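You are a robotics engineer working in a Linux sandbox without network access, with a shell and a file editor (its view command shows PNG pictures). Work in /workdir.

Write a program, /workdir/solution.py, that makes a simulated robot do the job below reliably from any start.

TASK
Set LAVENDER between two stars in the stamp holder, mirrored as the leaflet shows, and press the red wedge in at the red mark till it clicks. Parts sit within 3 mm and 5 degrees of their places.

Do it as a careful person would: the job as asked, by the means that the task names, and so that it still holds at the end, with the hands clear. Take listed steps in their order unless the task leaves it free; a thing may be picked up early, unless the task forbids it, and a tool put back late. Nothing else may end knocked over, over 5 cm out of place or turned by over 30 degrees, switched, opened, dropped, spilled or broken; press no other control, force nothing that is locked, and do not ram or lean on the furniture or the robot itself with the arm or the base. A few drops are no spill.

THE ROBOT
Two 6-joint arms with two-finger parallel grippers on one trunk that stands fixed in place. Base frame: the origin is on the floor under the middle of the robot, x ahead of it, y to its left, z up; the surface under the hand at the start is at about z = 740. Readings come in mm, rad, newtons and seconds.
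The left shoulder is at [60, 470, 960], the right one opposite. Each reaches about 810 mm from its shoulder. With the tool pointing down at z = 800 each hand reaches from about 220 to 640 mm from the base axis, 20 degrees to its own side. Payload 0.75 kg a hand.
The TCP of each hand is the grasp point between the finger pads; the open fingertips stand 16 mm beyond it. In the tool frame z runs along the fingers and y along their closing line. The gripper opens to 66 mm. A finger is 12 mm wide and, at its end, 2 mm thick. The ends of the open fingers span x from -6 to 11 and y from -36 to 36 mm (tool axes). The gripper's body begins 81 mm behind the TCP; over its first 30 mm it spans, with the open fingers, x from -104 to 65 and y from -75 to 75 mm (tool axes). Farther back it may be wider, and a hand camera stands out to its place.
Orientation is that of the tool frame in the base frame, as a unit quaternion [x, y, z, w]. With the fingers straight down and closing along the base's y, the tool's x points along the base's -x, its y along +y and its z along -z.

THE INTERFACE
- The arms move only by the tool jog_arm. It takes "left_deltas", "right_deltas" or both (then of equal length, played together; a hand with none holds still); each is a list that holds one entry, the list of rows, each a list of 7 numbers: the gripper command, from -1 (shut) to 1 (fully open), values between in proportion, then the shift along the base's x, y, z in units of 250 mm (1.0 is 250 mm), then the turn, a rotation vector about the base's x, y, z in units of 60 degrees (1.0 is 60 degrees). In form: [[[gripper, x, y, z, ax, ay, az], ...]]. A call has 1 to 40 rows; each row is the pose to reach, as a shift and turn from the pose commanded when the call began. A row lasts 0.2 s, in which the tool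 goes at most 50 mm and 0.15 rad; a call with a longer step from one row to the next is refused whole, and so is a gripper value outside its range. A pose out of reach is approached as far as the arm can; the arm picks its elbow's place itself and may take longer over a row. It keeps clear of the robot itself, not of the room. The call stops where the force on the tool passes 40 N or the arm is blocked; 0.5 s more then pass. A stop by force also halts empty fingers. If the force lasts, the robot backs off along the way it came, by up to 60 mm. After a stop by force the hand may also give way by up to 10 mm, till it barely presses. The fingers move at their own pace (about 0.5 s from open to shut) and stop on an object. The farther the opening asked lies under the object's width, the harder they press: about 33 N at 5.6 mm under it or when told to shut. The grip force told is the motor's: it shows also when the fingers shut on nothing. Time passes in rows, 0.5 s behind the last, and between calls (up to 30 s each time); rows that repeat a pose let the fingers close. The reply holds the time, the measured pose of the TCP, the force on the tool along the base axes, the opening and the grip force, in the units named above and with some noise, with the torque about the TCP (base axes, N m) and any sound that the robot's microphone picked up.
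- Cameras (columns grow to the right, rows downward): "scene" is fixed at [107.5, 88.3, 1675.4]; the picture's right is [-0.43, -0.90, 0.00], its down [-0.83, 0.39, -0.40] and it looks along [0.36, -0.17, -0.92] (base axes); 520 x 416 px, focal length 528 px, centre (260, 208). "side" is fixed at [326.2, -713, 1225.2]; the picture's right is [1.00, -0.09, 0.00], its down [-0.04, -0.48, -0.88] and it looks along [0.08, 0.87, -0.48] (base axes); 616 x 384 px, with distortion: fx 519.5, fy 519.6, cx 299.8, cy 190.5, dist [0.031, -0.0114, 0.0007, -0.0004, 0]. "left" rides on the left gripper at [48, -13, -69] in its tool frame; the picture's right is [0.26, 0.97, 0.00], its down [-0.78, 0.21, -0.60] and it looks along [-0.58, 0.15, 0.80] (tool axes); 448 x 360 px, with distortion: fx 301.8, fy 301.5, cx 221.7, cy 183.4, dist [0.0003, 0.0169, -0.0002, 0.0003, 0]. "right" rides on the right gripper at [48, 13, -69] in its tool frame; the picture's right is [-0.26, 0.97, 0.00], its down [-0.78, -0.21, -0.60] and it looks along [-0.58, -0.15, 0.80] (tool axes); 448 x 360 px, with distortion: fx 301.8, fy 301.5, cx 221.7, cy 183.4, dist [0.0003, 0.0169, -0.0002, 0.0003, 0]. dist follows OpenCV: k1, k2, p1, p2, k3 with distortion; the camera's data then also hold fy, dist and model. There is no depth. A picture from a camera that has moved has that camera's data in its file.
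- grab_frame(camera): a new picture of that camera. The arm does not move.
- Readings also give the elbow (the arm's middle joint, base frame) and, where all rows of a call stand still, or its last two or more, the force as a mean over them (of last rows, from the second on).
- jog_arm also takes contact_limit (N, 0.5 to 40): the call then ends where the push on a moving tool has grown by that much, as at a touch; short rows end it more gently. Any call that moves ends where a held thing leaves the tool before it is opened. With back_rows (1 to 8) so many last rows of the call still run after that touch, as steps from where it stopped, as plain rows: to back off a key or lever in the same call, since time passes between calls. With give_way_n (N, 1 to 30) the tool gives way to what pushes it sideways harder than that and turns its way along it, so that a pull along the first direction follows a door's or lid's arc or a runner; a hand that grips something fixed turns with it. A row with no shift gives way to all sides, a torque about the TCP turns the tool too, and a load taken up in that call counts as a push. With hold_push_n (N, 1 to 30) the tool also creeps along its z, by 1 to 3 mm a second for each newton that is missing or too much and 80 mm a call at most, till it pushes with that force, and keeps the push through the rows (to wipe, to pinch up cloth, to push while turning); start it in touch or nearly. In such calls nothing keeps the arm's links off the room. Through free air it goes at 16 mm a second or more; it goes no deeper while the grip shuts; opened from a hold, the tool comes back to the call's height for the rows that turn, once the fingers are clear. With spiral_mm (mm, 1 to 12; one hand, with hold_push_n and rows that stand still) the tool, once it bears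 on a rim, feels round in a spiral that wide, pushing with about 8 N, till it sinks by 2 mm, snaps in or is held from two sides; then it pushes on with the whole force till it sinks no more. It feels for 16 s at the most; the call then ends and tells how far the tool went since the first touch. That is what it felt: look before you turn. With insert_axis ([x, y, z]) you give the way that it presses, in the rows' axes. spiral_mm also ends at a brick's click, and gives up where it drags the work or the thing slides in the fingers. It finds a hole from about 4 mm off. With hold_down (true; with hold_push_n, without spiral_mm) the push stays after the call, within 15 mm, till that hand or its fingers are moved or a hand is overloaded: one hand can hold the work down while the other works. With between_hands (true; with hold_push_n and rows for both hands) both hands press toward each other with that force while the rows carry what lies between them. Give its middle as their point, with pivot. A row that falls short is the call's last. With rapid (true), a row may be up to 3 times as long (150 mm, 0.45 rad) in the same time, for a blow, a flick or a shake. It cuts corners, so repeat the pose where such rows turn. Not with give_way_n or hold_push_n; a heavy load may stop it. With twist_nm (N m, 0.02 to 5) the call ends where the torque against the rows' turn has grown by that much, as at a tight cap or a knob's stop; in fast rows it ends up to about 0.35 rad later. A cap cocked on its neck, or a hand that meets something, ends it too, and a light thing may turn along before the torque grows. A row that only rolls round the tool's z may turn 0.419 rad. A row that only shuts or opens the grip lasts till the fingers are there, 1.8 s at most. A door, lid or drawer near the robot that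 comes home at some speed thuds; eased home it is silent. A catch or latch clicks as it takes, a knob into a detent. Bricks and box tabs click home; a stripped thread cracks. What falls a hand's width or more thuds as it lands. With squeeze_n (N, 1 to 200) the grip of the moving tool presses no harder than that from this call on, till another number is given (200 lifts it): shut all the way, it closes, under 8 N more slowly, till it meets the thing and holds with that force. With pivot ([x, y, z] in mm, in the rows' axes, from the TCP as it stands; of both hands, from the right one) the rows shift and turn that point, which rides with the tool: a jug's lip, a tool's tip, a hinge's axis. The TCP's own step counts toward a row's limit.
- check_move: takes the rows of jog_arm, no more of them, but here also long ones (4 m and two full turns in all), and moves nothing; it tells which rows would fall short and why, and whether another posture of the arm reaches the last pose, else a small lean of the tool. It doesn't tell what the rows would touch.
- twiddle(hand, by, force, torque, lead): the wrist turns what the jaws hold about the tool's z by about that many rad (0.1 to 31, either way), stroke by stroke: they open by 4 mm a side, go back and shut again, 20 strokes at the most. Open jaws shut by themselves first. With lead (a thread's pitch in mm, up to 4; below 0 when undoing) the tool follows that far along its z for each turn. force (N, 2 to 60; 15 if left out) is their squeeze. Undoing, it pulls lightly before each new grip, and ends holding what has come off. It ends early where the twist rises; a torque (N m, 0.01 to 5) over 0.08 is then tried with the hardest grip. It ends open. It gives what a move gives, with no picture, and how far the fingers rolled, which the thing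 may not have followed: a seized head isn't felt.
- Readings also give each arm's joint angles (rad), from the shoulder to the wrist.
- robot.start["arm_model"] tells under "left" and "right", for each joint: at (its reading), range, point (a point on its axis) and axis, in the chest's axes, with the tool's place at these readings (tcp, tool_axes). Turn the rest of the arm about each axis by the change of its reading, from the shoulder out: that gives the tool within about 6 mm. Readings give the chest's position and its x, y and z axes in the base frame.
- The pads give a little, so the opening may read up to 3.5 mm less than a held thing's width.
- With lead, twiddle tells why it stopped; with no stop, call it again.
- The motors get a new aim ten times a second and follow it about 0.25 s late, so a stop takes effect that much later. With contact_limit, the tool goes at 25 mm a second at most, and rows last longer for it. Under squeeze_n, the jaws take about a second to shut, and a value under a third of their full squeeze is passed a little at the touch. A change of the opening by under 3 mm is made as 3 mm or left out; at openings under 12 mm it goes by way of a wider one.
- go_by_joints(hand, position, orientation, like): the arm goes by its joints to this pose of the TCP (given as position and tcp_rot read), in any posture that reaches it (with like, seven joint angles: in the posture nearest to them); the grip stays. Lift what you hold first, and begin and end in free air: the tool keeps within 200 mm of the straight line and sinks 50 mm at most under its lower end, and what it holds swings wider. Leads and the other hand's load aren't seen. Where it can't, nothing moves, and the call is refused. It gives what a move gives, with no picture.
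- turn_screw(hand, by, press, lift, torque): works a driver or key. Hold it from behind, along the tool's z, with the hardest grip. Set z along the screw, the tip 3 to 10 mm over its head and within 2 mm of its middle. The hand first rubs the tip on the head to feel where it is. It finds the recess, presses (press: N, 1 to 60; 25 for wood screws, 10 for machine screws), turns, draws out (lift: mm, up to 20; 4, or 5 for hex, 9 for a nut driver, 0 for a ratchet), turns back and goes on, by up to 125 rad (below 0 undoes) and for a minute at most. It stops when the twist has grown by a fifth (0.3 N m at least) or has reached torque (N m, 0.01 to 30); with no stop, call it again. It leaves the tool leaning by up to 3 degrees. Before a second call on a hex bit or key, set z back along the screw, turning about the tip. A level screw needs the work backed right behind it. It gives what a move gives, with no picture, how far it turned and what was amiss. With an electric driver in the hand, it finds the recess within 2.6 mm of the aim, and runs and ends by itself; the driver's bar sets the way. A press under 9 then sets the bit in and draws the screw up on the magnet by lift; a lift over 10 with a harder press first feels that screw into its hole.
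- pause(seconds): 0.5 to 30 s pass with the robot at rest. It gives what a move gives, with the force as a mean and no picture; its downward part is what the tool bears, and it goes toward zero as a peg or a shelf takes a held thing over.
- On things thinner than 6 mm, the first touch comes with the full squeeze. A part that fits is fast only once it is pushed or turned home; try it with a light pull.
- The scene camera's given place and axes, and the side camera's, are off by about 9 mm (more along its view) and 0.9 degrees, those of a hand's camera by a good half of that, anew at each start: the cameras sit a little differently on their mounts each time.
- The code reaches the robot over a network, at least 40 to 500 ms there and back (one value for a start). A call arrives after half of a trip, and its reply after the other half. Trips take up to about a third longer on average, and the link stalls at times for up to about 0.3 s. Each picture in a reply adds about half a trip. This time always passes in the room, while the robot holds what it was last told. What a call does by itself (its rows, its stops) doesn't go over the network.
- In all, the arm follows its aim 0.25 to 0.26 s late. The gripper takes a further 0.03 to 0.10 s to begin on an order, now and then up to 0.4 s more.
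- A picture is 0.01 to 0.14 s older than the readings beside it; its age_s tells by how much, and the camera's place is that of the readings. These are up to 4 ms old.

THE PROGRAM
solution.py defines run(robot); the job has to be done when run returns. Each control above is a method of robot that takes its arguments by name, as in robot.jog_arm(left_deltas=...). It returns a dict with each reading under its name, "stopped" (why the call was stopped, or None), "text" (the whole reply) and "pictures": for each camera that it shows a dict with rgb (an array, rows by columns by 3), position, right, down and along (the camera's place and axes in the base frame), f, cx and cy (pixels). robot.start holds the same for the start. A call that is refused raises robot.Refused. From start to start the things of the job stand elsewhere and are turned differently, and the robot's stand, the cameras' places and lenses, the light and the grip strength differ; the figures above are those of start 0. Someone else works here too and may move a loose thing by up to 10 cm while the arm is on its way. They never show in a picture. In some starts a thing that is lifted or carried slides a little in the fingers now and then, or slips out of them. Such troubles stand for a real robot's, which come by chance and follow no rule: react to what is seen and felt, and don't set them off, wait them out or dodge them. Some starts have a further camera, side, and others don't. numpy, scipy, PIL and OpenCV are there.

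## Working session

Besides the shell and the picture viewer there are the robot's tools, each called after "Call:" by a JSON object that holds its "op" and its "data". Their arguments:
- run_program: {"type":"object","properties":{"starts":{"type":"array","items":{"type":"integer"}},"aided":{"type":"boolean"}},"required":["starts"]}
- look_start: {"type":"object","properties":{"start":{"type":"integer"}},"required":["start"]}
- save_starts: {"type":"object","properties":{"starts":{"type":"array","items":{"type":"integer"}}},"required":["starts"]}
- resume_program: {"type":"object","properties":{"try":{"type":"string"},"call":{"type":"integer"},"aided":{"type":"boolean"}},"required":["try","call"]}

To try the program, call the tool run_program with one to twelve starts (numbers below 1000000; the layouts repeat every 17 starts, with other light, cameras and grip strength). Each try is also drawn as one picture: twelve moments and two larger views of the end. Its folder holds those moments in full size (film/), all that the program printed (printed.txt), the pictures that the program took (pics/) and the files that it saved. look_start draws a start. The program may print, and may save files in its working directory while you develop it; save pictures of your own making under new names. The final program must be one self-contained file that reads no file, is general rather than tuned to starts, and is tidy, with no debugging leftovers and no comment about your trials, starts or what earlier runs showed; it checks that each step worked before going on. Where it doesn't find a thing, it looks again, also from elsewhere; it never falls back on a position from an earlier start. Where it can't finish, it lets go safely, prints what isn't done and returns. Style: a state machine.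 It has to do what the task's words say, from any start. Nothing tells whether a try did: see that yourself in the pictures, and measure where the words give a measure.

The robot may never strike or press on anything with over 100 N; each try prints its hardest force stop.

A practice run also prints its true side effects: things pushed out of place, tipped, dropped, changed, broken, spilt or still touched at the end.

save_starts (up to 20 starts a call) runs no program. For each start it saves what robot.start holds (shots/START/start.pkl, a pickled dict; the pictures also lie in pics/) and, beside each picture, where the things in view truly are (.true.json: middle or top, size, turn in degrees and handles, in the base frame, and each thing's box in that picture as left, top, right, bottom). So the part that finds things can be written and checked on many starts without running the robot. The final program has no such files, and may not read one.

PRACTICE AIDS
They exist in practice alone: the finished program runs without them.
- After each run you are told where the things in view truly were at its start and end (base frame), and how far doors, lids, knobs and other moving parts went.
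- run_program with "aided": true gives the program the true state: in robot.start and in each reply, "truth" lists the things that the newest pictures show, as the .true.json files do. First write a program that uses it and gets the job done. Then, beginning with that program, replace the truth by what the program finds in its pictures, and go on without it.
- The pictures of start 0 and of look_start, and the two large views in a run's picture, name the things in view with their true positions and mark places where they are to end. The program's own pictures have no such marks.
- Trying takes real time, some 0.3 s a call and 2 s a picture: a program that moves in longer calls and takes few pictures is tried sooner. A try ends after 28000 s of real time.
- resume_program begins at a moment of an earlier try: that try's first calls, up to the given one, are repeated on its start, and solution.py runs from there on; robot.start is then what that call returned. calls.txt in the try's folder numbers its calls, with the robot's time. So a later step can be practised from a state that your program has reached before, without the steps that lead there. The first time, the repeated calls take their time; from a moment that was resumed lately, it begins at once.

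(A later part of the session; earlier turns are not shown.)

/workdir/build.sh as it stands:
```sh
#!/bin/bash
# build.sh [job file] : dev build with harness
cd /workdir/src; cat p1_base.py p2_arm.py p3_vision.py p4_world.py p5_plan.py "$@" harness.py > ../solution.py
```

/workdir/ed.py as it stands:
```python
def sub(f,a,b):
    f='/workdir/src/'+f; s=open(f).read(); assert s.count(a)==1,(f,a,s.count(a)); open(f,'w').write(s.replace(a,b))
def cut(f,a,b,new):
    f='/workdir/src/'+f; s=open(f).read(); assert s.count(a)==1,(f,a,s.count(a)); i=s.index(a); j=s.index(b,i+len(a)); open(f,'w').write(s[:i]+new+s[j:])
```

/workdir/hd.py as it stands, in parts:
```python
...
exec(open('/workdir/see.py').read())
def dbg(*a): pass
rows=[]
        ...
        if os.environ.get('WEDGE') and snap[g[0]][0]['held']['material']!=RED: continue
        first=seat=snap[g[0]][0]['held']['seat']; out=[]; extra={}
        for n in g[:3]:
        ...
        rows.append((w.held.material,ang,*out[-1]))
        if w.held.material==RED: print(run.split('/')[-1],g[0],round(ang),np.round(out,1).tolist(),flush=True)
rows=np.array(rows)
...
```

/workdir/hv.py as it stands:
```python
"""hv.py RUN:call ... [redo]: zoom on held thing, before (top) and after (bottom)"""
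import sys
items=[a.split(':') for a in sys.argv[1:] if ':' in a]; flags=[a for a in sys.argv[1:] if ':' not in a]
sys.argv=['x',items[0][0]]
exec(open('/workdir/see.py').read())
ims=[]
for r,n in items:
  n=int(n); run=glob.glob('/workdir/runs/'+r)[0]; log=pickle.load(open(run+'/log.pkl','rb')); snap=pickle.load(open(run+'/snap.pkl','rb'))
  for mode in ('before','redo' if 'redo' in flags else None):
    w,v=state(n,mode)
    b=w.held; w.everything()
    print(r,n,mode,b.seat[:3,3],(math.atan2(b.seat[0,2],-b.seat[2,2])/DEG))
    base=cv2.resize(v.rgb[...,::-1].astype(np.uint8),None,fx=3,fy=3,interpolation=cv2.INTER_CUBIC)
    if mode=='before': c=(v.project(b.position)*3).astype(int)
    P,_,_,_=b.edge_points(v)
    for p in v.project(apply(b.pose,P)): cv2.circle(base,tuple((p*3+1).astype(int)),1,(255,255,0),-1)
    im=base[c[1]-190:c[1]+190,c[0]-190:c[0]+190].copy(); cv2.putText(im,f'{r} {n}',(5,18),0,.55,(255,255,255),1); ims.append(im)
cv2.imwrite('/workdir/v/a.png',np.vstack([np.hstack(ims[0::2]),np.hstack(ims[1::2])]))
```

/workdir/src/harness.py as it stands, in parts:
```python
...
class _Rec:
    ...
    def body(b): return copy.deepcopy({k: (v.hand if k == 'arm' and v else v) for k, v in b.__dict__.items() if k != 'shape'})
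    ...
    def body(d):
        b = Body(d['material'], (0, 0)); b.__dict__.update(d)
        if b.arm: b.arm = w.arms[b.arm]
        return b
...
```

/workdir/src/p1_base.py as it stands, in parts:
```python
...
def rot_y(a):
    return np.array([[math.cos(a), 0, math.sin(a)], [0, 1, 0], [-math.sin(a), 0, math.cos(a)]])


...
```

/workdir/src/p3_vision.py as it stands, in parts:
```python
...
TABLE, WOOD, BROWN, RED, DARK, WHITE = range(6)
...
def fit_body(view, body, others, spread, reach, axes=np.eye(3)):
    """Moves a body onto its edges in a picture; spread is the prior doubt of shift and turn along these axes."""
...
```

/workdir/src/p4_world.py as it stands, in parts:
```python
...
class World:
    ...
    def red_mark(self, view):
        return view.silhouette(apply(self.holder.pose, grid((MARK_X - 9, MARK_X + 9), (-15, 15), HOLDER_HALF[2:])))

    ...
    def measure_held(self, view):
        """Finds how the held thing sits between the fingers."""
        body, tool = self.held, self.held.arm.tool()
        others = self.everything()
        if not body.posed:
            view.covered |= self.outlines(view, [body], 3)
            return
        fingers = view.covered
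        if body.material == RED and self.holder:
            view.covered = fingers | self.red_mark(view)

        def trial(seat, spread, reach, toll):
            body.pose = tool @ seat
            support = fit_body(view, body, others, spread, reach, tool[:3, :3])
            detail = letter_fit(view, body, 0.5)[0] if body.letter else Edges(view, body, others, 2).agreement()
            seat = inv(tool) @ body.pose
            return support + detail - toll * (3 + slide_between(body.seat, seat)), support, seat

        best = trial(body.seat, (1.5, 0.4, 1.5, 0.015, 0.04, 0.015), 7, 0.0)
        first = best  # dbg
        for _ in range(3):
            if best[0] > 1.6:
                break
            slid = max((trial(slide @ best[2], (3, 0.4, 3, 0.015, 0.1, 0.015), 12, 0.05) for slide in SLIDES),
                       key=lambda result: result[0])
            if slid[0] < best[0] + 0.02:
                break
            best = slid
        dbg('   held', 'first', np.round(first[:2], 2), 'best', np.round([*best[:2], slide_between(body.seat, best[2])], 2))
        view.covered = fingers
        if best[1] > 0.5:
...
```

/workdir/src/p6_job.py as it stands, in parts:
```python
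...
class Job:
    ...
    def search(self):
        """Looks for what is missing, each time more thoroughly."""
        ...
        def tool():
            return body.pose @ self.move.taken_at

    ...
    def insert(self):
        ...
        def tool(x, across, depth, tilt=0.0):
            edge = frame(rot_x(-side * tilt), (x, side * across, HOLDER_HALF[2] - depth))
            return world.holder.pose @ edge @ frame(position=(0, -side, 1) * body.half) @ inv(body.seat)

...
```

View /workdir/v/a.png

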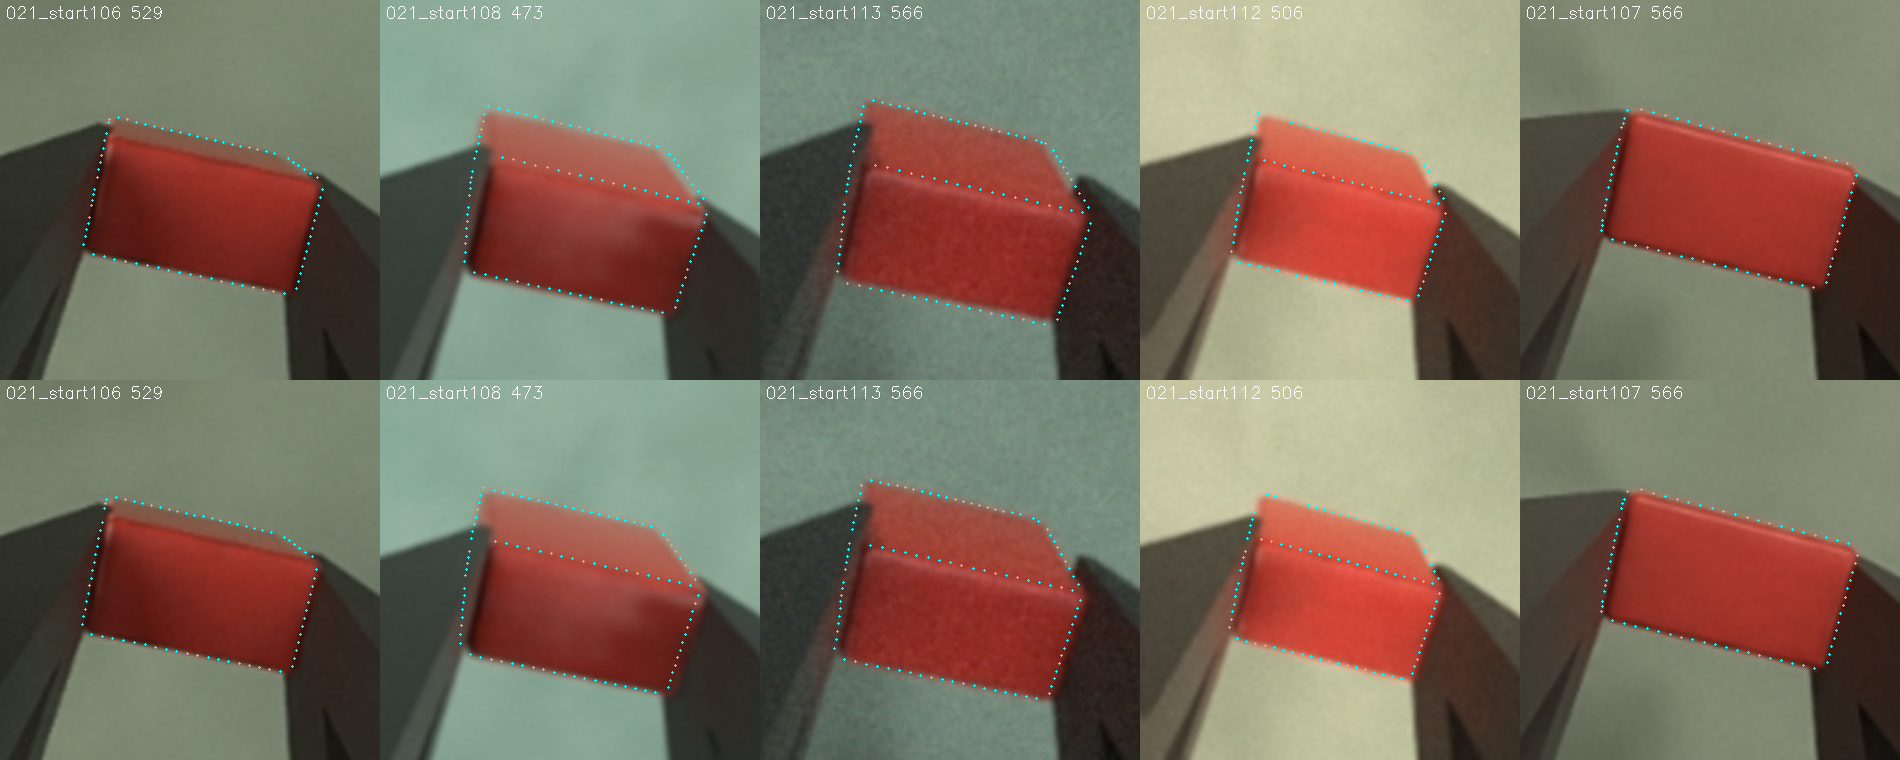

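```bash
cd /workdir; cat > /tmp/e1.py <<'EOF'
import sys; sys.path.insert(0,'/workdir')
from ed import *
sub('p4_world.py','''            view.covered = fingers | self.red_mark(view)

        def trial(seat, spread, reach, toll):
            body.pose = tool @ seat
            support = fit_body(view, body, others, spread, reach, tool[:3, :3])
''','''            view.covered = fingers | self.red_mark(view)
        sight = body.seat[:3, 3] - body.arm.mount[:3, 3]
        axes = tool[:3, :3] @ rot_y(math.atan2(sight[0], sight[2]))

        def trial(seat, spread, reach, toll):
            body.pose = tool @ seat
            support = fit_body(view, body, others, spread, reach, axes)
''')
sub('p4_world.py','''        best = trial(body.seat, (1.5, 0.4, 1.5, 0.015, 0.04, 0.015), 7, 0.0)
''','''        # Too little of the wedge shows between the fingers to tell its distance finely.
        best = trial(body.seat, (1.5, 0.4, 1.5 if body.material == WOOD else 0.1, 0.015, 0.04, 0.015), 7, 0.0)
''')
EOF
python /tmp/e1.py; ./build.sh p6_job.py; WEDGE=1 python hd.py 020 021 2>&1 | tail -60
```

```text
020_start19 456 -23 [[5.1, -2.7, 0.0], [5.1, -2.4, 0.6]]
020_start19 477 -3 [[0.0, -0.1, -0.5], [-0.0, 0.2, -0.4], [-0.0, 0.2, -0.3]]
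020_start22 480 74 [[0.6, -0.9, -0.5], [0.6, -0.9, -1.5]]
020_start22 503 4 [[0.0, -0.0, -0.0], [0.0, -0.0, 0.0], [0.0, -0.1, -0.5]]
020_start24 477 -22 [[1.8, -1.3, -0.2], [1.8, -1.3, -0.8], [1.8, -1.3, -0.5]]
020_start25 362 -90 [[0.1, 0.2, 1.1], [0.2, 0.2, -0.2]]
020_start25 386 -22 [[0.0, -0.7, 0.0], [-0.0, -0.6, -0.6], [-0.0, -0.6, -0.5]]
020_start27 472 120 [[0.0, 0.6, 1.1], [0.1, 0.6, 1.5]]
020_start27 492 77 [[-0.0, -0.2, 1.0], [-1.2, -0.3, -1.7]]
020_start27 514 16 [[0.0, 0.4, -0.1], [0.0, 0.4, 0.2], [1.4, 1.0, 3.4]]
020_start31 385 -90 [[0.0, 0.5, 3.2], [0.2, 0.7, 0.1]]
020_start31 409 -22 [[0.0, -0.7, -0.0], [0.0, -0.7, -0.5], [0.0, -0.6, -0.2]]
020_start33 471 75 [[0.0, -0.2, -0.7], [0.1, -0.3, -1.5]]
020_start33 493 5 [[0.0, -0.1, -0.1], [0.0, -0.2, -0.1], [0.0, -0.3, -0.1]]
020_start6 450 70 [[0.1, 2.2, -0.6], [0.1, 2.2, -0.4]]
020_start6 474 13 [[0.0, 0.0, 0.1], [0.0, 0.0, 0.4], [0.0, 0.2, -0.8]]
021_start102 457 -62 [[0.1, -1.2, 1.5], [0.1, -1.1, 2.6]]
021_start102 477 -21 [[0.0, -1.1, 0.3], [0.0, -1.1, -0.0], [0.0, -1.2, -0.3]]
021_start103 400 -22 [[0.0, -0.4, -0.1], [0.0, -0.4, -0.5], [0.0, -0.5, -1.0]]
021_start104 480 -25 [[6.5, -3.7, -0.6], [6.5, -3.3, -0.8]]
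021_start104 501 -3 [[0.0, 0.8, 0.2], [-0.0, 1.0, 0.5], [-0.0, 1.0, 0.5]]
021_start105 639 -19 [[0.0, -0.5, -0.2], [-0.0, -0.3, -0.7], [-0.0, 0.0, 0.8]]
021_start106 505 -20 [[4.9, -2.0, -0.8], [4.8, -1.9, -0.8]]
021_start106 529 7 [[0.0, 0.0, -0.0], [0.0, 0.0, 0.1], [0.0, 0.1, 0.1]]
021_start107 544 71 [[0.0, 0.6, 0.3], [-0.0, 0.6, -0.6]]
021_start107 566 2 [[-0.0, -0.2, -0.3], [-0.0, -0.3, -0.4], [-0.0, -0.3, -0.4]]
021_start108 449 68 [[-0.0, 2.6, 0.5], [0.0, 2.5, -0.2]]
021_start108 473 14 [[0.0, -0.3, -0.0], [0.0, -0.3, 0.7], [0.0, -0.3, 0.7]]
021_start109 475 -25 [[2.0, -2.7, -1.2], [2.0, -2.7, -1.6], [2.0, -2.8, -1.8]]
021_start110 360 -90 [[0.1, -0.1, 1.3], [0.2, 0.0, 0.2]]
021_start110 384 -23 [[-0.0, -0.6, -0.3], [-0.0, -0.6, -0.6], [-0.1, -0.5, -0.3]]
021_start111 505 -90 [[0.1, -0.3, 0.4], [0.2, -0.2, -2.3]]
021_start111 525 -23 [[-0.0, -0.4, -0.2], [-0.0, -0.4, -0.5], [-0.0, -0.2, -0.1]]
021_start112 464 117 [[0.0, -0.3, -0.4], [0.1, -0.2, 3.3]]
021_start112 484 75 [[0.0, -0.2, 0.9], [0.1, -0.3, -0.7]]
021_start112 506 15 [[0.0, 0.0, -0.4], [0.0, 0.1, -0.1], [2.0, 0.8, 3.8]]
021_start113 512 7 [[0.0, 2.1, 0.3], [0.0, 2.2, 0.2], [0.0, 2.1, -0.0]]
021_start113 566 17 [[0.0, 0.2, -0.5], [3.7, 0.2, 1.2], [3.7, 0.2, 1.2]]
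3 -180 -35 5 median [0.18 0.   0.11] p10 [ 0.12 -0.76 -1.46] p90 [0.21 0.49 1.62]
3 -35 -15 12 median [ 0.03 -0.89 -0.41] p10 [-0.03 -2.75 -0.99] p90 [ 5.06 -0.28  0.49]
3 -15 15 10 median [ 0.01  0.12 -0.05] p10 [-0.01 -0.26 -0.55] p90 [0.22 1.09 0.99]
3 15 35 2 median [2.58 0.61 2.35] p10 [1.67 0.27 1.46] p90 [3.49 0.94 3.23]
3 35 180 9 median [ 0.06 -0.19 -0.57] p10 [-0.24 -0.43 -1.51] p90 [0.24 2.23 1.84]
```

```bash
cd /workdir; python - <<'EOF'
import glob,re,numpy as np
r=[];w=[]
for d in sorted(glob.glob('runs/02[01]_*')):
    L=open(d+'/dev.txt').read().split('\n')
    for i,l in enumerate(L):
        if l.startswith('   in '):
            dep=float(l.split()[1]); b=[float(x) for x in re.search(r'bottom \[([^\]]*)\]',l).group(1).split()]
            bw=[float(x) for x in re.search(r'bottom \[([^\]]*)\]',L[i-1]).group(1).split()]
            r.append((dep,-b[2],bw[2],b[0]))
            if dep+b[2]>2: print(d,l[:120])
r=np.array(r); print(len(r),np.percentile(r[:,0]-r[:,1],[0,1,5,50,95,99,100]),np.percentile(r[:,2],[0,1,5,50,95,99,100]))
EOF
```

```text
runs/021_start106    in 11.5 bottom [83.2 -1.  -3.5] turn [ 0.1 -0.7  0.1] F [-8.5, 6.1, 3.9]
runs/021_start113    in 11.5 bottom [85.1  0.4 -3.1] turn [-0.4 -1.   0.2] F [-6.8, 6.4, 6.5]
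runs/021_start113    in 11.5 bottom [85.2 -0.  -2.8] turn [-0.3 -1.1  0.1] F [-5.1, 5.1, 7.7]
runs/021_start113    in 11.5 bottom [82.9  2.4 -2.4] turn [-0.1 -0.6  0. ] F [-10.3, 10.6, 8.0]
223 [-1.9   -1.756 -1.3   -0.1    1.4    8.312  9.1  ] [-2.1 -1.9 -1.6 -0.6  0.6  0.9  1.2]
```

```bash
cd /workdir; sed -e 's/^def dbg(\*a): pass/last=[]\ndef dbg(*a): last[:]=a/' -e 's/out.append((st\[:3\]@sight,\(.*\)st\[4\]\/DEG))/out.append((st[:3]@sight,\1st[4]\/DEG)); sc.append((last[2][0],last[4][0]))/' -e 's/out=\[\]; extra/out=[]; sc=[]; extra/' -e 's/np.round(out,1).tolist(),flush/np.round(out,1).tolist(),np.round(sc,2).tolist(),flush/' hd.py > hd2.py; WEDGE=1 python hd2.py 020 021 2>&1 | head -38
```

```text
020_start19 456 -23 [[5.1, -2.7, 0.0], [5.1, -2.4, 0.6]] [[0.84, 1.63], [1.83, 1.83]]
020_start19 477 -3 [[0.0, -0.1, -0.5], [-0.0, 0.2, -0.4], [-0.0, 0.2, -0.3]] [[1.94, 1.94], [1.94, 1.94], [1.98, 1.98]]
020_start22 480 74 [[0.6, -0.9, -0.5], [0.6, -0.9, -1.5]] [[1.18, 1.76], [1.95, 1.95]]
020_start22 503 4 [[0.0, -0.0, -0.0], [0.0, -0.0, 0.0], [0.0, -0.1, -0.5]] [[1.96, 1.96], [1.87, 1.87], [1.95, 1.95]]
020_start24 477 -22 [[1.8, -1.3, -0.2], [1.8, -1.3, -0.8], [1.8, -1.3, -0.5]] [[1.58, 1.72], [1.63, 1.63], [1.89, 1.89]]
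020_start25 362 -90 [[0.1, 0.2, 1.1], [0.2, 0.2, -0.2]] [[1.87, 1.87], [1.83, 1.83]]
020_start25 386 -22 [[0.0, -0.7, 0.0], [-0.0, -0.6, -0.6], [-0.0, -0.6, -0.5]] [[1.92, 1.92], [1.82, 1.82], [1.84, 1.84]]
020_start27 472 120 [[0.0, 0.6, 1.1], [0.1, 0.6, 1.5]] [[1.95, 1.95], [1.92, 1.92]]
020_start27 492 77 [[-0.0, -0.2, 1.0], [-1.2, -0.3, -1.7]] [[1.96, 1.96], [1.58, 1.71]]
020_start27 514 16 [[0.0, 0.4, -0.1], [0.0, 0.4, 0.2], [1.4, 1.0, 3.4]] [[1.82, 1.82], [1.74, 1.74], [1.53, 1.71]]
020_start31 385 -90 [[0.0, 0.5, 3.2], [0.2, 0.7, 0.1]] [[1.8, 1.8], [1.87, 1.87]]
020_start31 409 -22 [[0.0, -0.7, -0.0], [0.0, -0.7, -0.5], [0.0, -0.6, -0.2]] [[1.97, 1.97], [1.89, 1.89], [1.89, 1.89]]
020_start33 471 75 [[0.0, -0.2, -0.7], [0.1, -0.3, -1.5]] [[1.58, 1.58], [1.76, 1.76]]
020_start33 493 5 [[0.0, -0.1, -0.1], [0.0, -0.2, -0.1], [0.0, -0.3, -0.1]] [[1.94, 1.94], [1.93, 1.93], [1.95, 1.95]]
020_start6 450 70 [[0.1, 2.2, -0.6], [0.1, 2.2, -0.4]] [[1.84, 1.84], [1.86, 1.86]]
020_start6 474 13 [[0.0, 0.0, 0.1], [0.0, 0.0, 0.4], [0.0, 0.2, -0.8]] [[1.91, 1.91], [1.69, 1.69], [1.67, 1.67]]
021_start102 457 -62 [[0.1, -1.2, 1.5], [0.1, -1.1, 2.6]] [[1.73, 1.73], [1.79, 1.79]]
021_start102 477 -21 [[0.0, -1.1, 0.3], [0.0, -1.1, -0.0], [0.0, -1.2, -0.3]] [[1.96, 1.96], [1.84, 1.84], [1.87, 1.87]]
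021_start103 400 -22 [[0.0, -0.4, -0.1], [0.0, -0.4, -0.5], [0.0, -0.5, -1.0]] [[1.86, 1.86], [1.84, 1.84], [1.87, 1.87]]
021_start104 480 -25 [[6.5, -3.7, -0.6], [6.5, -3.3, -0.8]] [[0.84, 1.63], [1.7, 1.7]]
021_start104 501 -3 [[0.0, 0.8, 0.2], [-0.0, 1.0, 0.5], [-0.0, 1.0, 0.5]] [[1.99, 1.99], [1.96, 1.96], [1.98, 1.98]]
021_start105 639 -19 [[0.0, -0.5, -0.2], [-0.0, -0.3, -0.7], [-0.0, 0.0, 0.8]] [[1.87, 1.87], [1.52, 1.52], [1.68, 1.68]]
021_start106 505 -20 [[4.9, -2.0, -0.8], [4.8, -1.9, -0.8]] [[0.97, 1.62], [1.8, 1.8]]
021_start106 529 7 [[0.0, 0.0, -0.0], [0.0, 0.0, 0.1], [0.0, 0.1, 0.1]] [[1.86, 1.86], [1.76, 1.76], [1.96, 1.96]]
021_start107 544 71 [[0.0, 0.6, 0.3], [-0.0, 0.6, -0.6]] [[1.84, 1.84], [1.97, 1.97]]
021_start107 566 2 [[-0.0, -0.2, -0.3], [-0.0, -0.3, -0.4], [-0.0, -0.3, -0.4]] [[1.98, 1.98], [1.96, 1.96], [1.93, 1.93]]
021_start108 449 68 [[-0.0, 2.6, 0.5], [0.0, 2.5, -0.2]] [[1.79, 1.79], [1.88, 1.88]]
021_start108 473 14 [[0.0, -0.3, -0.0], [0.0, -0.3, 0.7], [0.0, -0.3, 0.7]] [[1.83, 1.83], [1.81, 1.81], [1.63, 1.63]]
021_start109 475 -25 [[2.0, -2.7, -1.2], [2.0, -2.7, -1.6], [2.0, -2.8, -1.8]] [[1.51, 1.75], [1.92, 1.92], [1.91, 1.91]]
021_start110 360 -90 [[0.1, -0.1, 1.3], [0.2, 0.0, 0.2]] [[1.83, 1.83], [1.82, 1.82]]
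021_start110 384 -23 [[-0.0, -0.6, -0.3], [-0.0, -0.6, -0.6], [-0.1, -0.5, -0.3]] [[1.96, 1.96], [1.83, 1.83], [1.78, 1.78]]
021_start111 505 -90 [[0.1, -0.3, 0.4], [0.2, -0.2, -2.3]] [[1.64, 1.64], [1.81, 1.81]]
021_start111 525 -23 [[-0.0, -0.4, -0.2], [-0.0, -0.4, -0.5], [-0.0, -0.2, -0.1]] [[1.87, 1.87], [1.78, 1.78], [1.67, 1.67]]
021_start112 464 117 [[0.0, -0.3, -0.4], [0.1, -0.2, 3.3]] [[1.2, 1.2], [1.73, 1.73]]
021_start112 484 75 [[0.0, -0.2, 0.9], [0.1, -0.3, -0.7]] [[1.64, 1.64], [1.61, 1.61]]
021_start112 506 15 [[0.0, 0.0, -0.4], [0.0, 0.1, -0.1], [2.0, 0.8, 3.8]] [[1.77, 1.77], [1.82, 1.82], [1.42, 1.62]]
021_start113 512 7 [[0.0, 2.1, 0.3], [0.0, 2.2, 0.2], [0.0, 2.1, -0.0]] [[1.82, 1.82], [1.56, 1.56], [1.74, 1.74]]
021_start113 566 17 [[0.0, 0.2, -0.5], [3.7, 0.2, 1.2], [3.7, 0.2, 1.2]] [[1.67, 1.67], [1.49, 1.6], [1.79, 1.79]]
```

```bash
cd /workdir; grep -n "look 5[67]" runs/021_start113/dev.txt | head; grep -n "look 5[01]" runs/021_start112/dev.txt | head; grep -n "look 5[12]" runs/020_start27/dev.txt | head
```

```text
17:  look 57 left corr [-1.  -1.3 -0.2] [ 0. -0.  0.] sup H0.8 D0.9 A1.0 M1.0 *1.0 n 15
448:  look 560 left corr [-0.1  0.2  0.1] [-0.1 -0.1 -0. ] sup H0.8 W0.8 n 5
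451:  look 566 left corr [0.  0.  0.1] [ 0. -0. -0.] sup H0.8 n 4
455:  look 570 left corr [ 0.1 -0.1  0.4] [0.2 0.1 0.1] sup H1.0 n 4
458:  look 573 left corr [ 0.2  0.  -0.1] [-0.   0.1  0. ] sup H1.0 n 4
14:  look 50 left corr [-0.2  1.1 -0.8] [0.4 0.1 0.2] sup H1.0 V0.9 N1.0 n 15
400:  look 501 left corr [-0.2 -0.   0.3] [ 0.  -0.1 -0. ] sup T1.0 W0.9 n 5
403:  look 506 left corr [ 0.2 -0.   0.1] [-0. -0.  0.] sup T1.0 n 4
407:  look 509 left corr [ 1.6  0.5 -0.6] [ 0.1 -0.1 -0.1] sup H1.0 n 4
410:  look 512 left corr [ 0.2  0.  -0.1] [ 0.  0. -0.] sup H1.0 n 4
14:  look 51 left corr [0.5 0.3 1. ] [ 0.  -0.2  0. ] sup H1.0 N1.0 n 15
399:  look 514 left corr [0.1 0.1 0.1] [ 0. -0.  0.] sup T1.0 n 4
403:  look 517 left corr [2.2 0.3 0.3] [ 0.1 -0.1 -0. ] sup H1.0 n 4
406:  look 520 left corr [ 0.1 -0.  -0.5] [0.1 0.1 0. ] sup H1.0 n 4
411:  look 528 left corr [-1.4 -0.1  0.8] [-0.2  0.2  0.2] sup H1.0 P0.9 n 4
```

```bash
cd /workdir; python hv.py 021_start113:570 021_start112:512 020_start27:520 020_start24:477 021_start109:475 redo
```

```text
021_start113 570 before [-2.8  -0.19 26.1 ] 11.514153335611322
   held first [1.74 1.  ] best [1.74 1.   0.21]
  look 570 left corr [ 0.1 -0.1  0.4] [0.2 0.1 0.1] sup H1.0 n 4
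021_start113 570 redo [-2.28 -0.5  26.41] 11.38401638640331
021_start112 512 before [-0.86 -0.02 25.76] 11.569111133132436
   held first [1.5  0.96] best [1.68 0.96 0.68]
  look 512 left corr [ 0.2  0.  -0.1] [ 0.  0. -0.] sup H1.0 n 4
021_start112 512 redo [-1.41 -0.12 27.32] 8.160090679942707
020_start27 520 before [ 0.93  0.32 24.83] 11.424397023738102
   held first [1.71 1.  ] best [1.71 1.   0.13]
  look 520 left corr [ 0.1 -0.  -0.5] [0.1 0.1 0. ] sup H1.0 n 4
020_start27 520 redo [ 0.73  0.07 24.74] 10.826979796443533
020_start24 477 before [-5.3  -0.   21.63] 52.0
   held first [1.59 0.87] best [1.73 1.   0.65]
  look 477 right corr [ 0.3 -0.2  0.1] [-0.   0.  -0.1] sup H0.8 n 4
020_start24 477 redo [-7.32  0.27 22.54] 52.17246276634436
021_start109 475 before [-4.04 -0.   21.  ] 52.0
   held first [1.56 0.92] best [1.76 1.   1.01]
  look 475 right corr [0.  0.1 0.1] [ 0. -0.  0.] sup H0.9 n 4
021_start109 475 redo [-7.38 -0.49 21.55] 53.185839287564214
```

View /workdir/v/a.png

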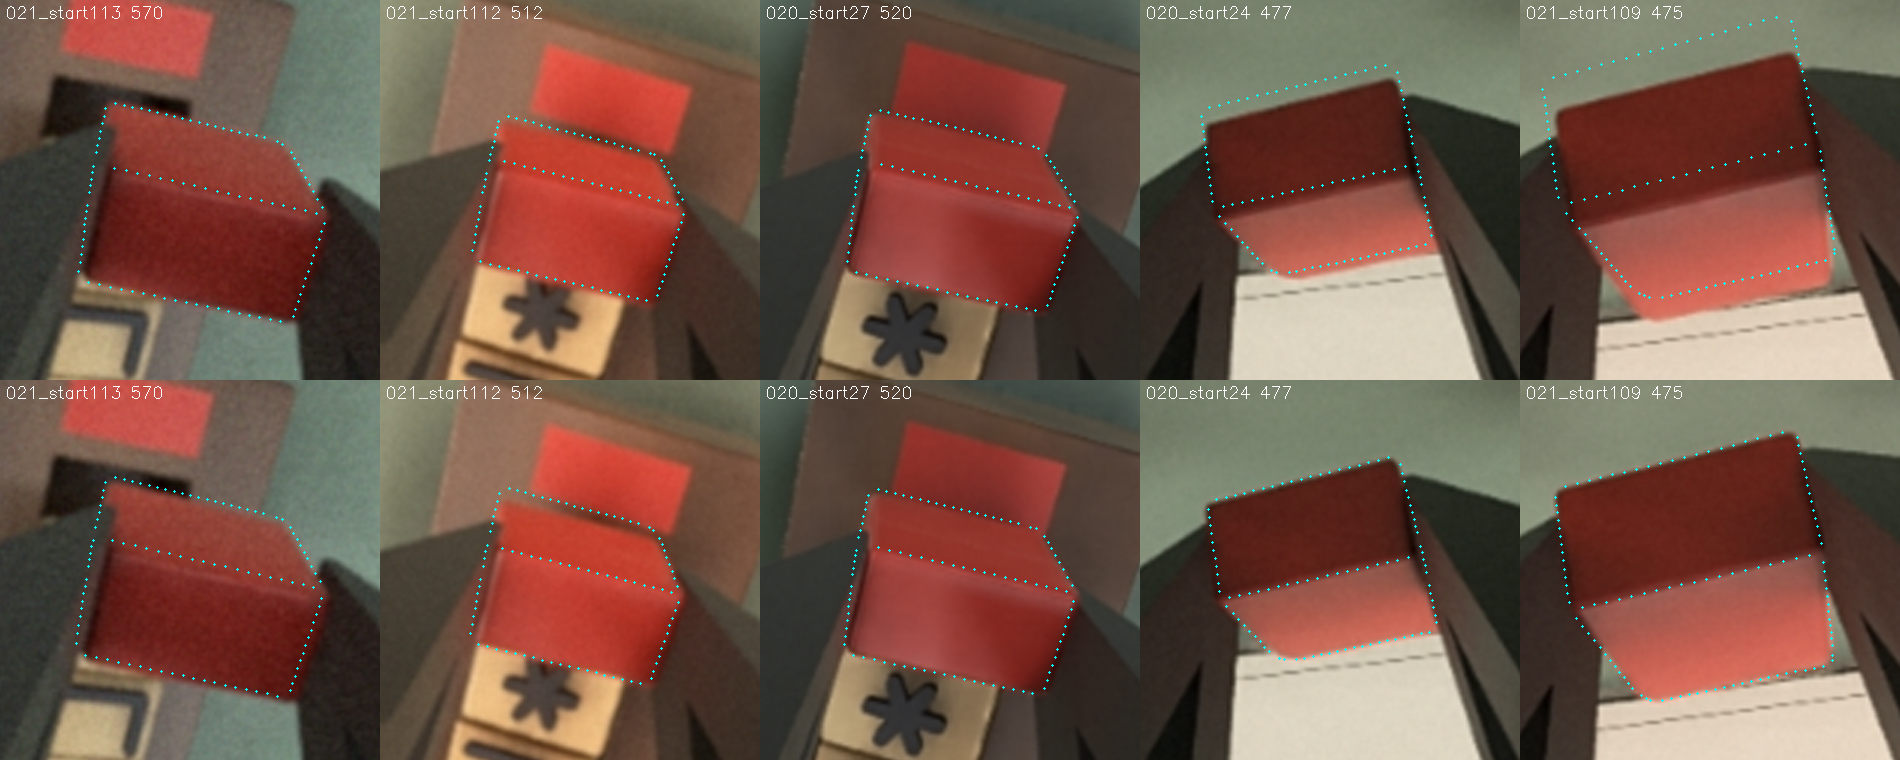

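```bash
cd /workdir; cat > /tmp/e1.py <<'EOF'
import sys; sys.path.insert(0,'/workdir')
from ed import *
sub('p4_world.py','''        best = trial(body.seat, (1.5, 0.4, 1.5 if body.material == WOOD else 0.1, 0.015, 0.04, 0.015), 7, 0.0)
''','''        distance_doubt, reach, enough = (1.5, 7, 1.6) if body.material == WOOD else (0.1, 10, 1.35)
        best = trial(body.seat, (1.5, 0.4, distance_doubt, 0.015, 0.04, 0.015), reach, 0.0)
''')
sub('p4_world.py','''            if best[0] > 1.6:
''','''            if best[0] > enough:
''')
EOF
python /tmp/e1.py; ./build.sh p6_job.py; WEDGE=1 python hd2.py 019 020 021 2>&1 | tail -62
```

```text
019_start0 434 -65 [[0.1, -1.7, 3.5], [0.1, -1.7, 3.3]] [[1.89, 1.89], [1.75, 1.75]]
019_start0 454 -23 [[0.0, -0.4, 0.1], [0.0, -0.3, -0.3], [0.0, -0.3, -0.6]] [[1.94, 1.94], [1.7, 1.7], [1.58, 1.58]]
019_start2 458 -26 [[-0.4, -4.1, 1.2], [-0.4, -4.0, 1.0]] [[0.9, 1.09], [1.2, 1.2]]
019_start2 479 -4 [[-0.0, 0.7, 0.6], [-0.0, 0.9, 1.0], [-0.0, 0.7, 0.7]] [[1.95, 1.95], [1.98, 1.98], [1.95, 1.95]]
019_start2 502 -4 [[-0.0, -0.1, 0.7], [0.0, 0.0, 1.2], [-0.0, 0.2, 2.1]] [[1.99, 1.99], [1.98, 1.98], [1.95, 1.95]]
019_start2 526 -4 [[0.0, 1.1, 1.2], [0.0, 1.2, 1.5], [0.0, 1.2, 1.5]] [[1.91, 1.91], [1.98, 1.98], [1.94, 1.94]]
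019_start26 482 -90 [[0.1, -0.2, 4.1], [0.1, -0.3, 6.6]] [[1.82, 1.82], [1.69, 1.69]]
019_start26 502 -21 [[0.0, -0.2, 0.4], [0.0, -0.1, -0.2], [0.0, -0.1, -0.1]] [[1.9, 1.9], [1.53, 1.53], [1.65, 1.65]]
019_start3 426 -23 [[0.0, -0.7, 0.3], [0.0, -0.6, -0.3], [0.0, -0.6, -0.0]] [[1.88, 1.88], [1.78, 1.78], [1.77, 1.77]]
019_start4 503 -73 [[-0.0, 0.4, 3.0], [0.1, 0.9, 0.3]] [[1.85, 1.85], [1.47, 1.47]]
019_start4 523 -21 [[-0.0, -0.5, -0.2], [-0.0, -0.5, -0.8], [-0.0, -0.3, -0.0]] [[1.91, 1.91], [1.88, 1.88], [1.94, 1.94]]
020_start19 456 -23 [[0.0, -2.7, 2.2], [0.0, -2.5, 2.6]] [[1.61, 1.61], [1.63, 1.63]]
020_start19 477 -3 [[0.0, -0.1, -0.5], [-0.0, 0.2, -0.4], [-0.0, 0.2, -0.3]] [[1.94, 1.94], [1.94, 1.94], [1.98, 1.98]]
020_start22 480 74 [[0.1, -0.8, -1.5], [0.2, -0.9, -2.0]] [[1.83, 1.83], [1.88, 1.88]]
020_start22 503 4 [[0.0, -0.0, -0.0], [0.0, -0.0, 0.1], [0.0, -0.1, -0.5]] [[1.96, 1.96], [1.87, 1.87], [1.95, 1.95]]
020_start24 477 -22 [[0.0, -1.4, 0.5], [0.0, -1.4, -0.3], [0.0, -1.4, -0.3]] [[1.58, 1.58], [1.65, 1.65], [1.7, 1.7]]
020_start25 362 -90 [[0.1, 0.2, 1.1], [0.2, 0.2, -0.2]] [[1.87, 1.87], [1.83, 1.83]]
020_start25 386 -22 [[0.0, -0.7, 0.0], [-0.0, -0.6, -0.6], [-0.0, -0.6, -0.5]] [[1.92, 1.92], [1.82, 1.82], [1.84, 1.84]]
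020_start27 472 120 [[0.0, 0.6, 1.1], [0.1, 0.6, 1.5]] [[1.95, 1.95], [1.92, 1.92]]
020_start27 492 77 [[-0.0, -0.2, 1.0], [-0.0, -0.3, 1.4]] [[1.96, 1.96], [1.58, 1.58]]
020_start27 514 16 [[0.0, 0.4, -0.1], [0.0, 0.4, 0.2], [0.0, 0.4, 0.2]] [[1.75, 1.75], [1.72, 1.72], [1.55, 1.55]]
020_start31 385 -90 [[0.0, 0.5, 3.2], [0.2, 0.7, 0.1]] [[1.8, 1.8], [1.87, 1.87]]
020_start31 409 -22 [[0.0, -0.7, -0.0], [0.0, -0.7, -0.5], [0.0, -0.6, -0.2]] [[1.97, 1.97], [1.89, 1.89], [1.89, 1.89]]
020_start33 471 75 [[0.0, -0.2, -0.7], [0.1, -0.3, -1.4]] [[1.58, 1.58], [1.76, 1.76]]
020_start33 493 5 [[0.0, -0.1, -0.1], [0.0, -0.2, -0.1], [0.0, -0.3, -0.1]] [[1.94, 1.94], [1.94, 1.94], [1.95, 1.95]]
020_start6 450 70 [[0.1, 2.3, -1.4], [0.1, 2.3, -1.9]] [[1.79, 1.79], [1.77, 1.77]]
020_start6 474 13 [[0.0, 0.0, 0.1], [0.0, 0.0, 0.4], [0.0, 0.2, -0.8]] [[1.9, 1.9], [1.69, 1.69], [1.67, 1.67]]
021_start102 457 -62 [[0.1, -1.2, 1.5], [0.1, -1.1, 2.6]] [[1.73, 1.73], [1.79, 1.79]]
021_start102 477 -21 [[0.0, -1.1, 0.3], [0.0, -1.1, -0.0], [0.0, -1.1, -0.1]] [[1.96, 1.96], [1.84, 1.84], [1.89, 1.89]]
021_start103 400 -22 [[0.0, -0.4, -0.1], [0.0, -0.4, -0.5], [0.0, -0.5, -1.0]] [[1.89, 1.89], [1.85, 1.85], [1.87, 1.87]]
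021_start104 480 -25 [[3.0, -3.7, 1.0], [3.1, -3.3, 0.7]] [[0.84, 1.39], [1.75, 1.75]]
021_start104 501 -3 [[0.0, 0.8, 0.2], [0.0, 0.8, 0.1], [0.0, 0.9, 0.1]] [[1.99, 1.99], [1.95, 1.95], [1.98, 1.98]]
021_start105 639 -19 [[0.0, -0.5, -0.2], [-0.0, -0.3, -0.7], [-0.0, 0.0, 0.8]] [[1.87, 1.87], [1.54, 1.54], [1.68, 1.68]]
021_start106 505 -20 [[-0.0, -2.1, 1.2], [0.0, -2.0, 1.1]] [[1.41, 1.41], [1.44, 1.44]]
021_start106 529 7 [[0.0, 0.0, -0.0], [0.0, 0.0, 0.1], [0.0, 0.1, 0.1]] [[1.86, 1.86], [1.73, 1.73], [1.95, 1.95]]
021_start107 544 71 [[0.0, 0.6, 0.3], [-0.0, 0.6, -0.6]] [[1.84, 1.84], [1.97, 1.97]]
021_start107 566 2 [[-0.0, -0.2, -0.3], [-0.0, -0.3, -0.4], [-0.0, -0.3, -0.4]] [[1.98, 1.98], [1.96, 1.96], [1.93, 1.93]]
021_start108 449 68 [[-0.0, 2.6, 0.5], [0.0, 2.5, -0.2]] [[1.79, 1.79], [1.88, 1.88]]
021_start108 473 14 [[0.0, -0.3, -0.0], [0.0, -0.3, 0.7], [0.0, -0.3, 0.6]] [[1.84, 1.84], [1.81, 1.81], [1.63, 1.63]]
021_start109 475 -25 [[0.0, -2.8, -0.0], [0.0, -2.8, -0.4], [0.0, -3.2, -2.6]] [[1.56, 1.56], [1.53, 1.53], [1.56, 1.56]]
021_start110 360 -90 [[0.1, -0.1, 1.3], [0.2, -0.0, 0.1]] [[1.83, 1.83], [1.81, 1.81]]
021_start110 384 -23 [[-0.0, -0.6, -0.3], [-0.0, -0.6, -0.6], [-0.1, -0.5, -0.3]] [[1.96, 1.96], [1.83, 1.83], [1.78, 1.78]]
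021_start111 505 -90 [[0.1, -0.3, 0.3], [0.2, -0.2, -2.4]] [[1.63, 1.63], [1.81, 1.81]]
021_start111 525 -23 [[-0.0, -0.4, -0.3], [-0.0, -0.4, -0.5], [-0.0, -0.2, -0.1]] [[1.87, 1.87], [1.78, 1.78], [1.67, 1.67]]
021_start112 464 117 [[0.0, -0.3, -1.1], [0.1, -0.2, 3.3]] [[1.16, 1.16], [1.74, 1.74]]
021_start112 484 75 [[0.0, -0.2, 0.9], [0.1, -0.3, -0.7]] [[1.64, 1.64], [1.61, 1.61]]
021_start112 506 15 [[0.0, 0.0, -0.4], [0.0, 0.1, -0.1], [0.0, 0.0, -0.3]] [[1.77, 1.77], [1.83, 1.83], [1.38, 1.38]]
021_start113 512 7 [[0.0, 2.1, 0.3], [0.0, 2.2, 0.2], [0.0, 2.1, -0.1]] [[1.82, 1.82], [1.56, 1.56], [1.71, 1.71]]
021_start113 566 17 [[0.0, 0.2, -0.5], [0.0, 0.3, -0.3], [0.0, 0.2, -0.4]] [[1.67, 1.67], [1.49, 1.49], [1.53, 1.53]]
3 -180 -35 8 median [ 0.14 -0.09  0.24] p10 [ 0.09 -1.32 -0.83] p90 [0.2  0.74 4.26]
3 -35 -15 17 median [ 0.01 -0.58 -0.1 ] p10 [-0.04 -3.25 -0.75] p90 [ 0.03 -0.18  1.08]
3 -15 15 13 median [ 0.01  0.18 -0.07] p10 [-0.02 -0.26 -0.48] p90 [0.02 1.11 1.32]
3 15 35 2 median [ 0.02  0.34 -0.12] p10 [ 0.02  0.26 -0.38] p90 [0.02 0.42 0.15]
3 35 180 9 median [ 0.06 -0.19 -0.57] p10 [-0.01 -0.43 -1.92] p90 [0.14 2.33 1.83]
```

```bash
cd /workdir; grep -n -B3 -A22 "look 448" runs/020_start19/dev.txt; python see.py 020_start19 448 451 456 460
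```

```text
342-MAP H(512,59) T(458,-207,0.52) P(453,89,0.15) M(458,184,0.32) W(339,-26,lying,0.90)
343-MOVE None [339. -26. 746.] right 52 cost 10.7 spare 5 to [509. -23. 779.]
344-STATE PICK 443
345:  look 448 right corr [ 2.1 -0.9  0.6] [-0.3 -0.1  0.1] sup W1.0 n 5
346-  look 451 right corr [ 0.1  0.1 -0.3] [ 0.  -0.1  0. ] sup W0.9 n 5
347-   pick miss [ 0.67  0.38 -1.45]
348-   held first [1.08 0.53] best [1.64 0.98 1.64]
349-  look 456 right corr [-0.1  0.  -0. ] [ 0.  0. -0.] sup  n 4
350-STATE CARRY 457
351-STATE SET_DOWN 457
352-   held first [1.77 0.96] best [1.77 0.96 0.48]
353-  look 460 right corr [-1.9  0.6 -0.1] [ 0.   0.1 -0.1] sup  n 4
354-   set down miss [ 0.33  0.82 -0.95  0.07  0.08 -0.17]
355-  look 466 right corr [ 0.2  0.1 -0.2] [-0.1 -0.1 -0. ] sup W1.0 n 5
356-STATE CHOOSE 467
357-MAP H(512,60) T(458,-207,0.52) P(453,89,0.15) M(458,184,0.32) W(349,80,0.90)
358-MOVE None [349.  80. 757.] right 30 cost 2.8 spare 5 to [509. -23. 779.]
359-STATE PICK 467
360-  look 469 right corr [-0.1 -0.2  0.1] [-0.1 -0.   0. ] sup W1.0 n 5
361-  look 472 right corr [-0.1  0.1  0.4] [-0. -0. -0.] sup W1.0 n 5
362-   pick miss [-0.84  0.23  0.23]
363-   held first [1.99 1.  ] best [1.99 1.   0.17]
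364-  look 477 right corr [ 0.  0. -0.] [0. 0. 0.] sup  n 4
365-STATE CARRY 478
366-STATE INSERT 478
367-   held first [1.94 1.  ] best [1.94 1.   0.26]
```

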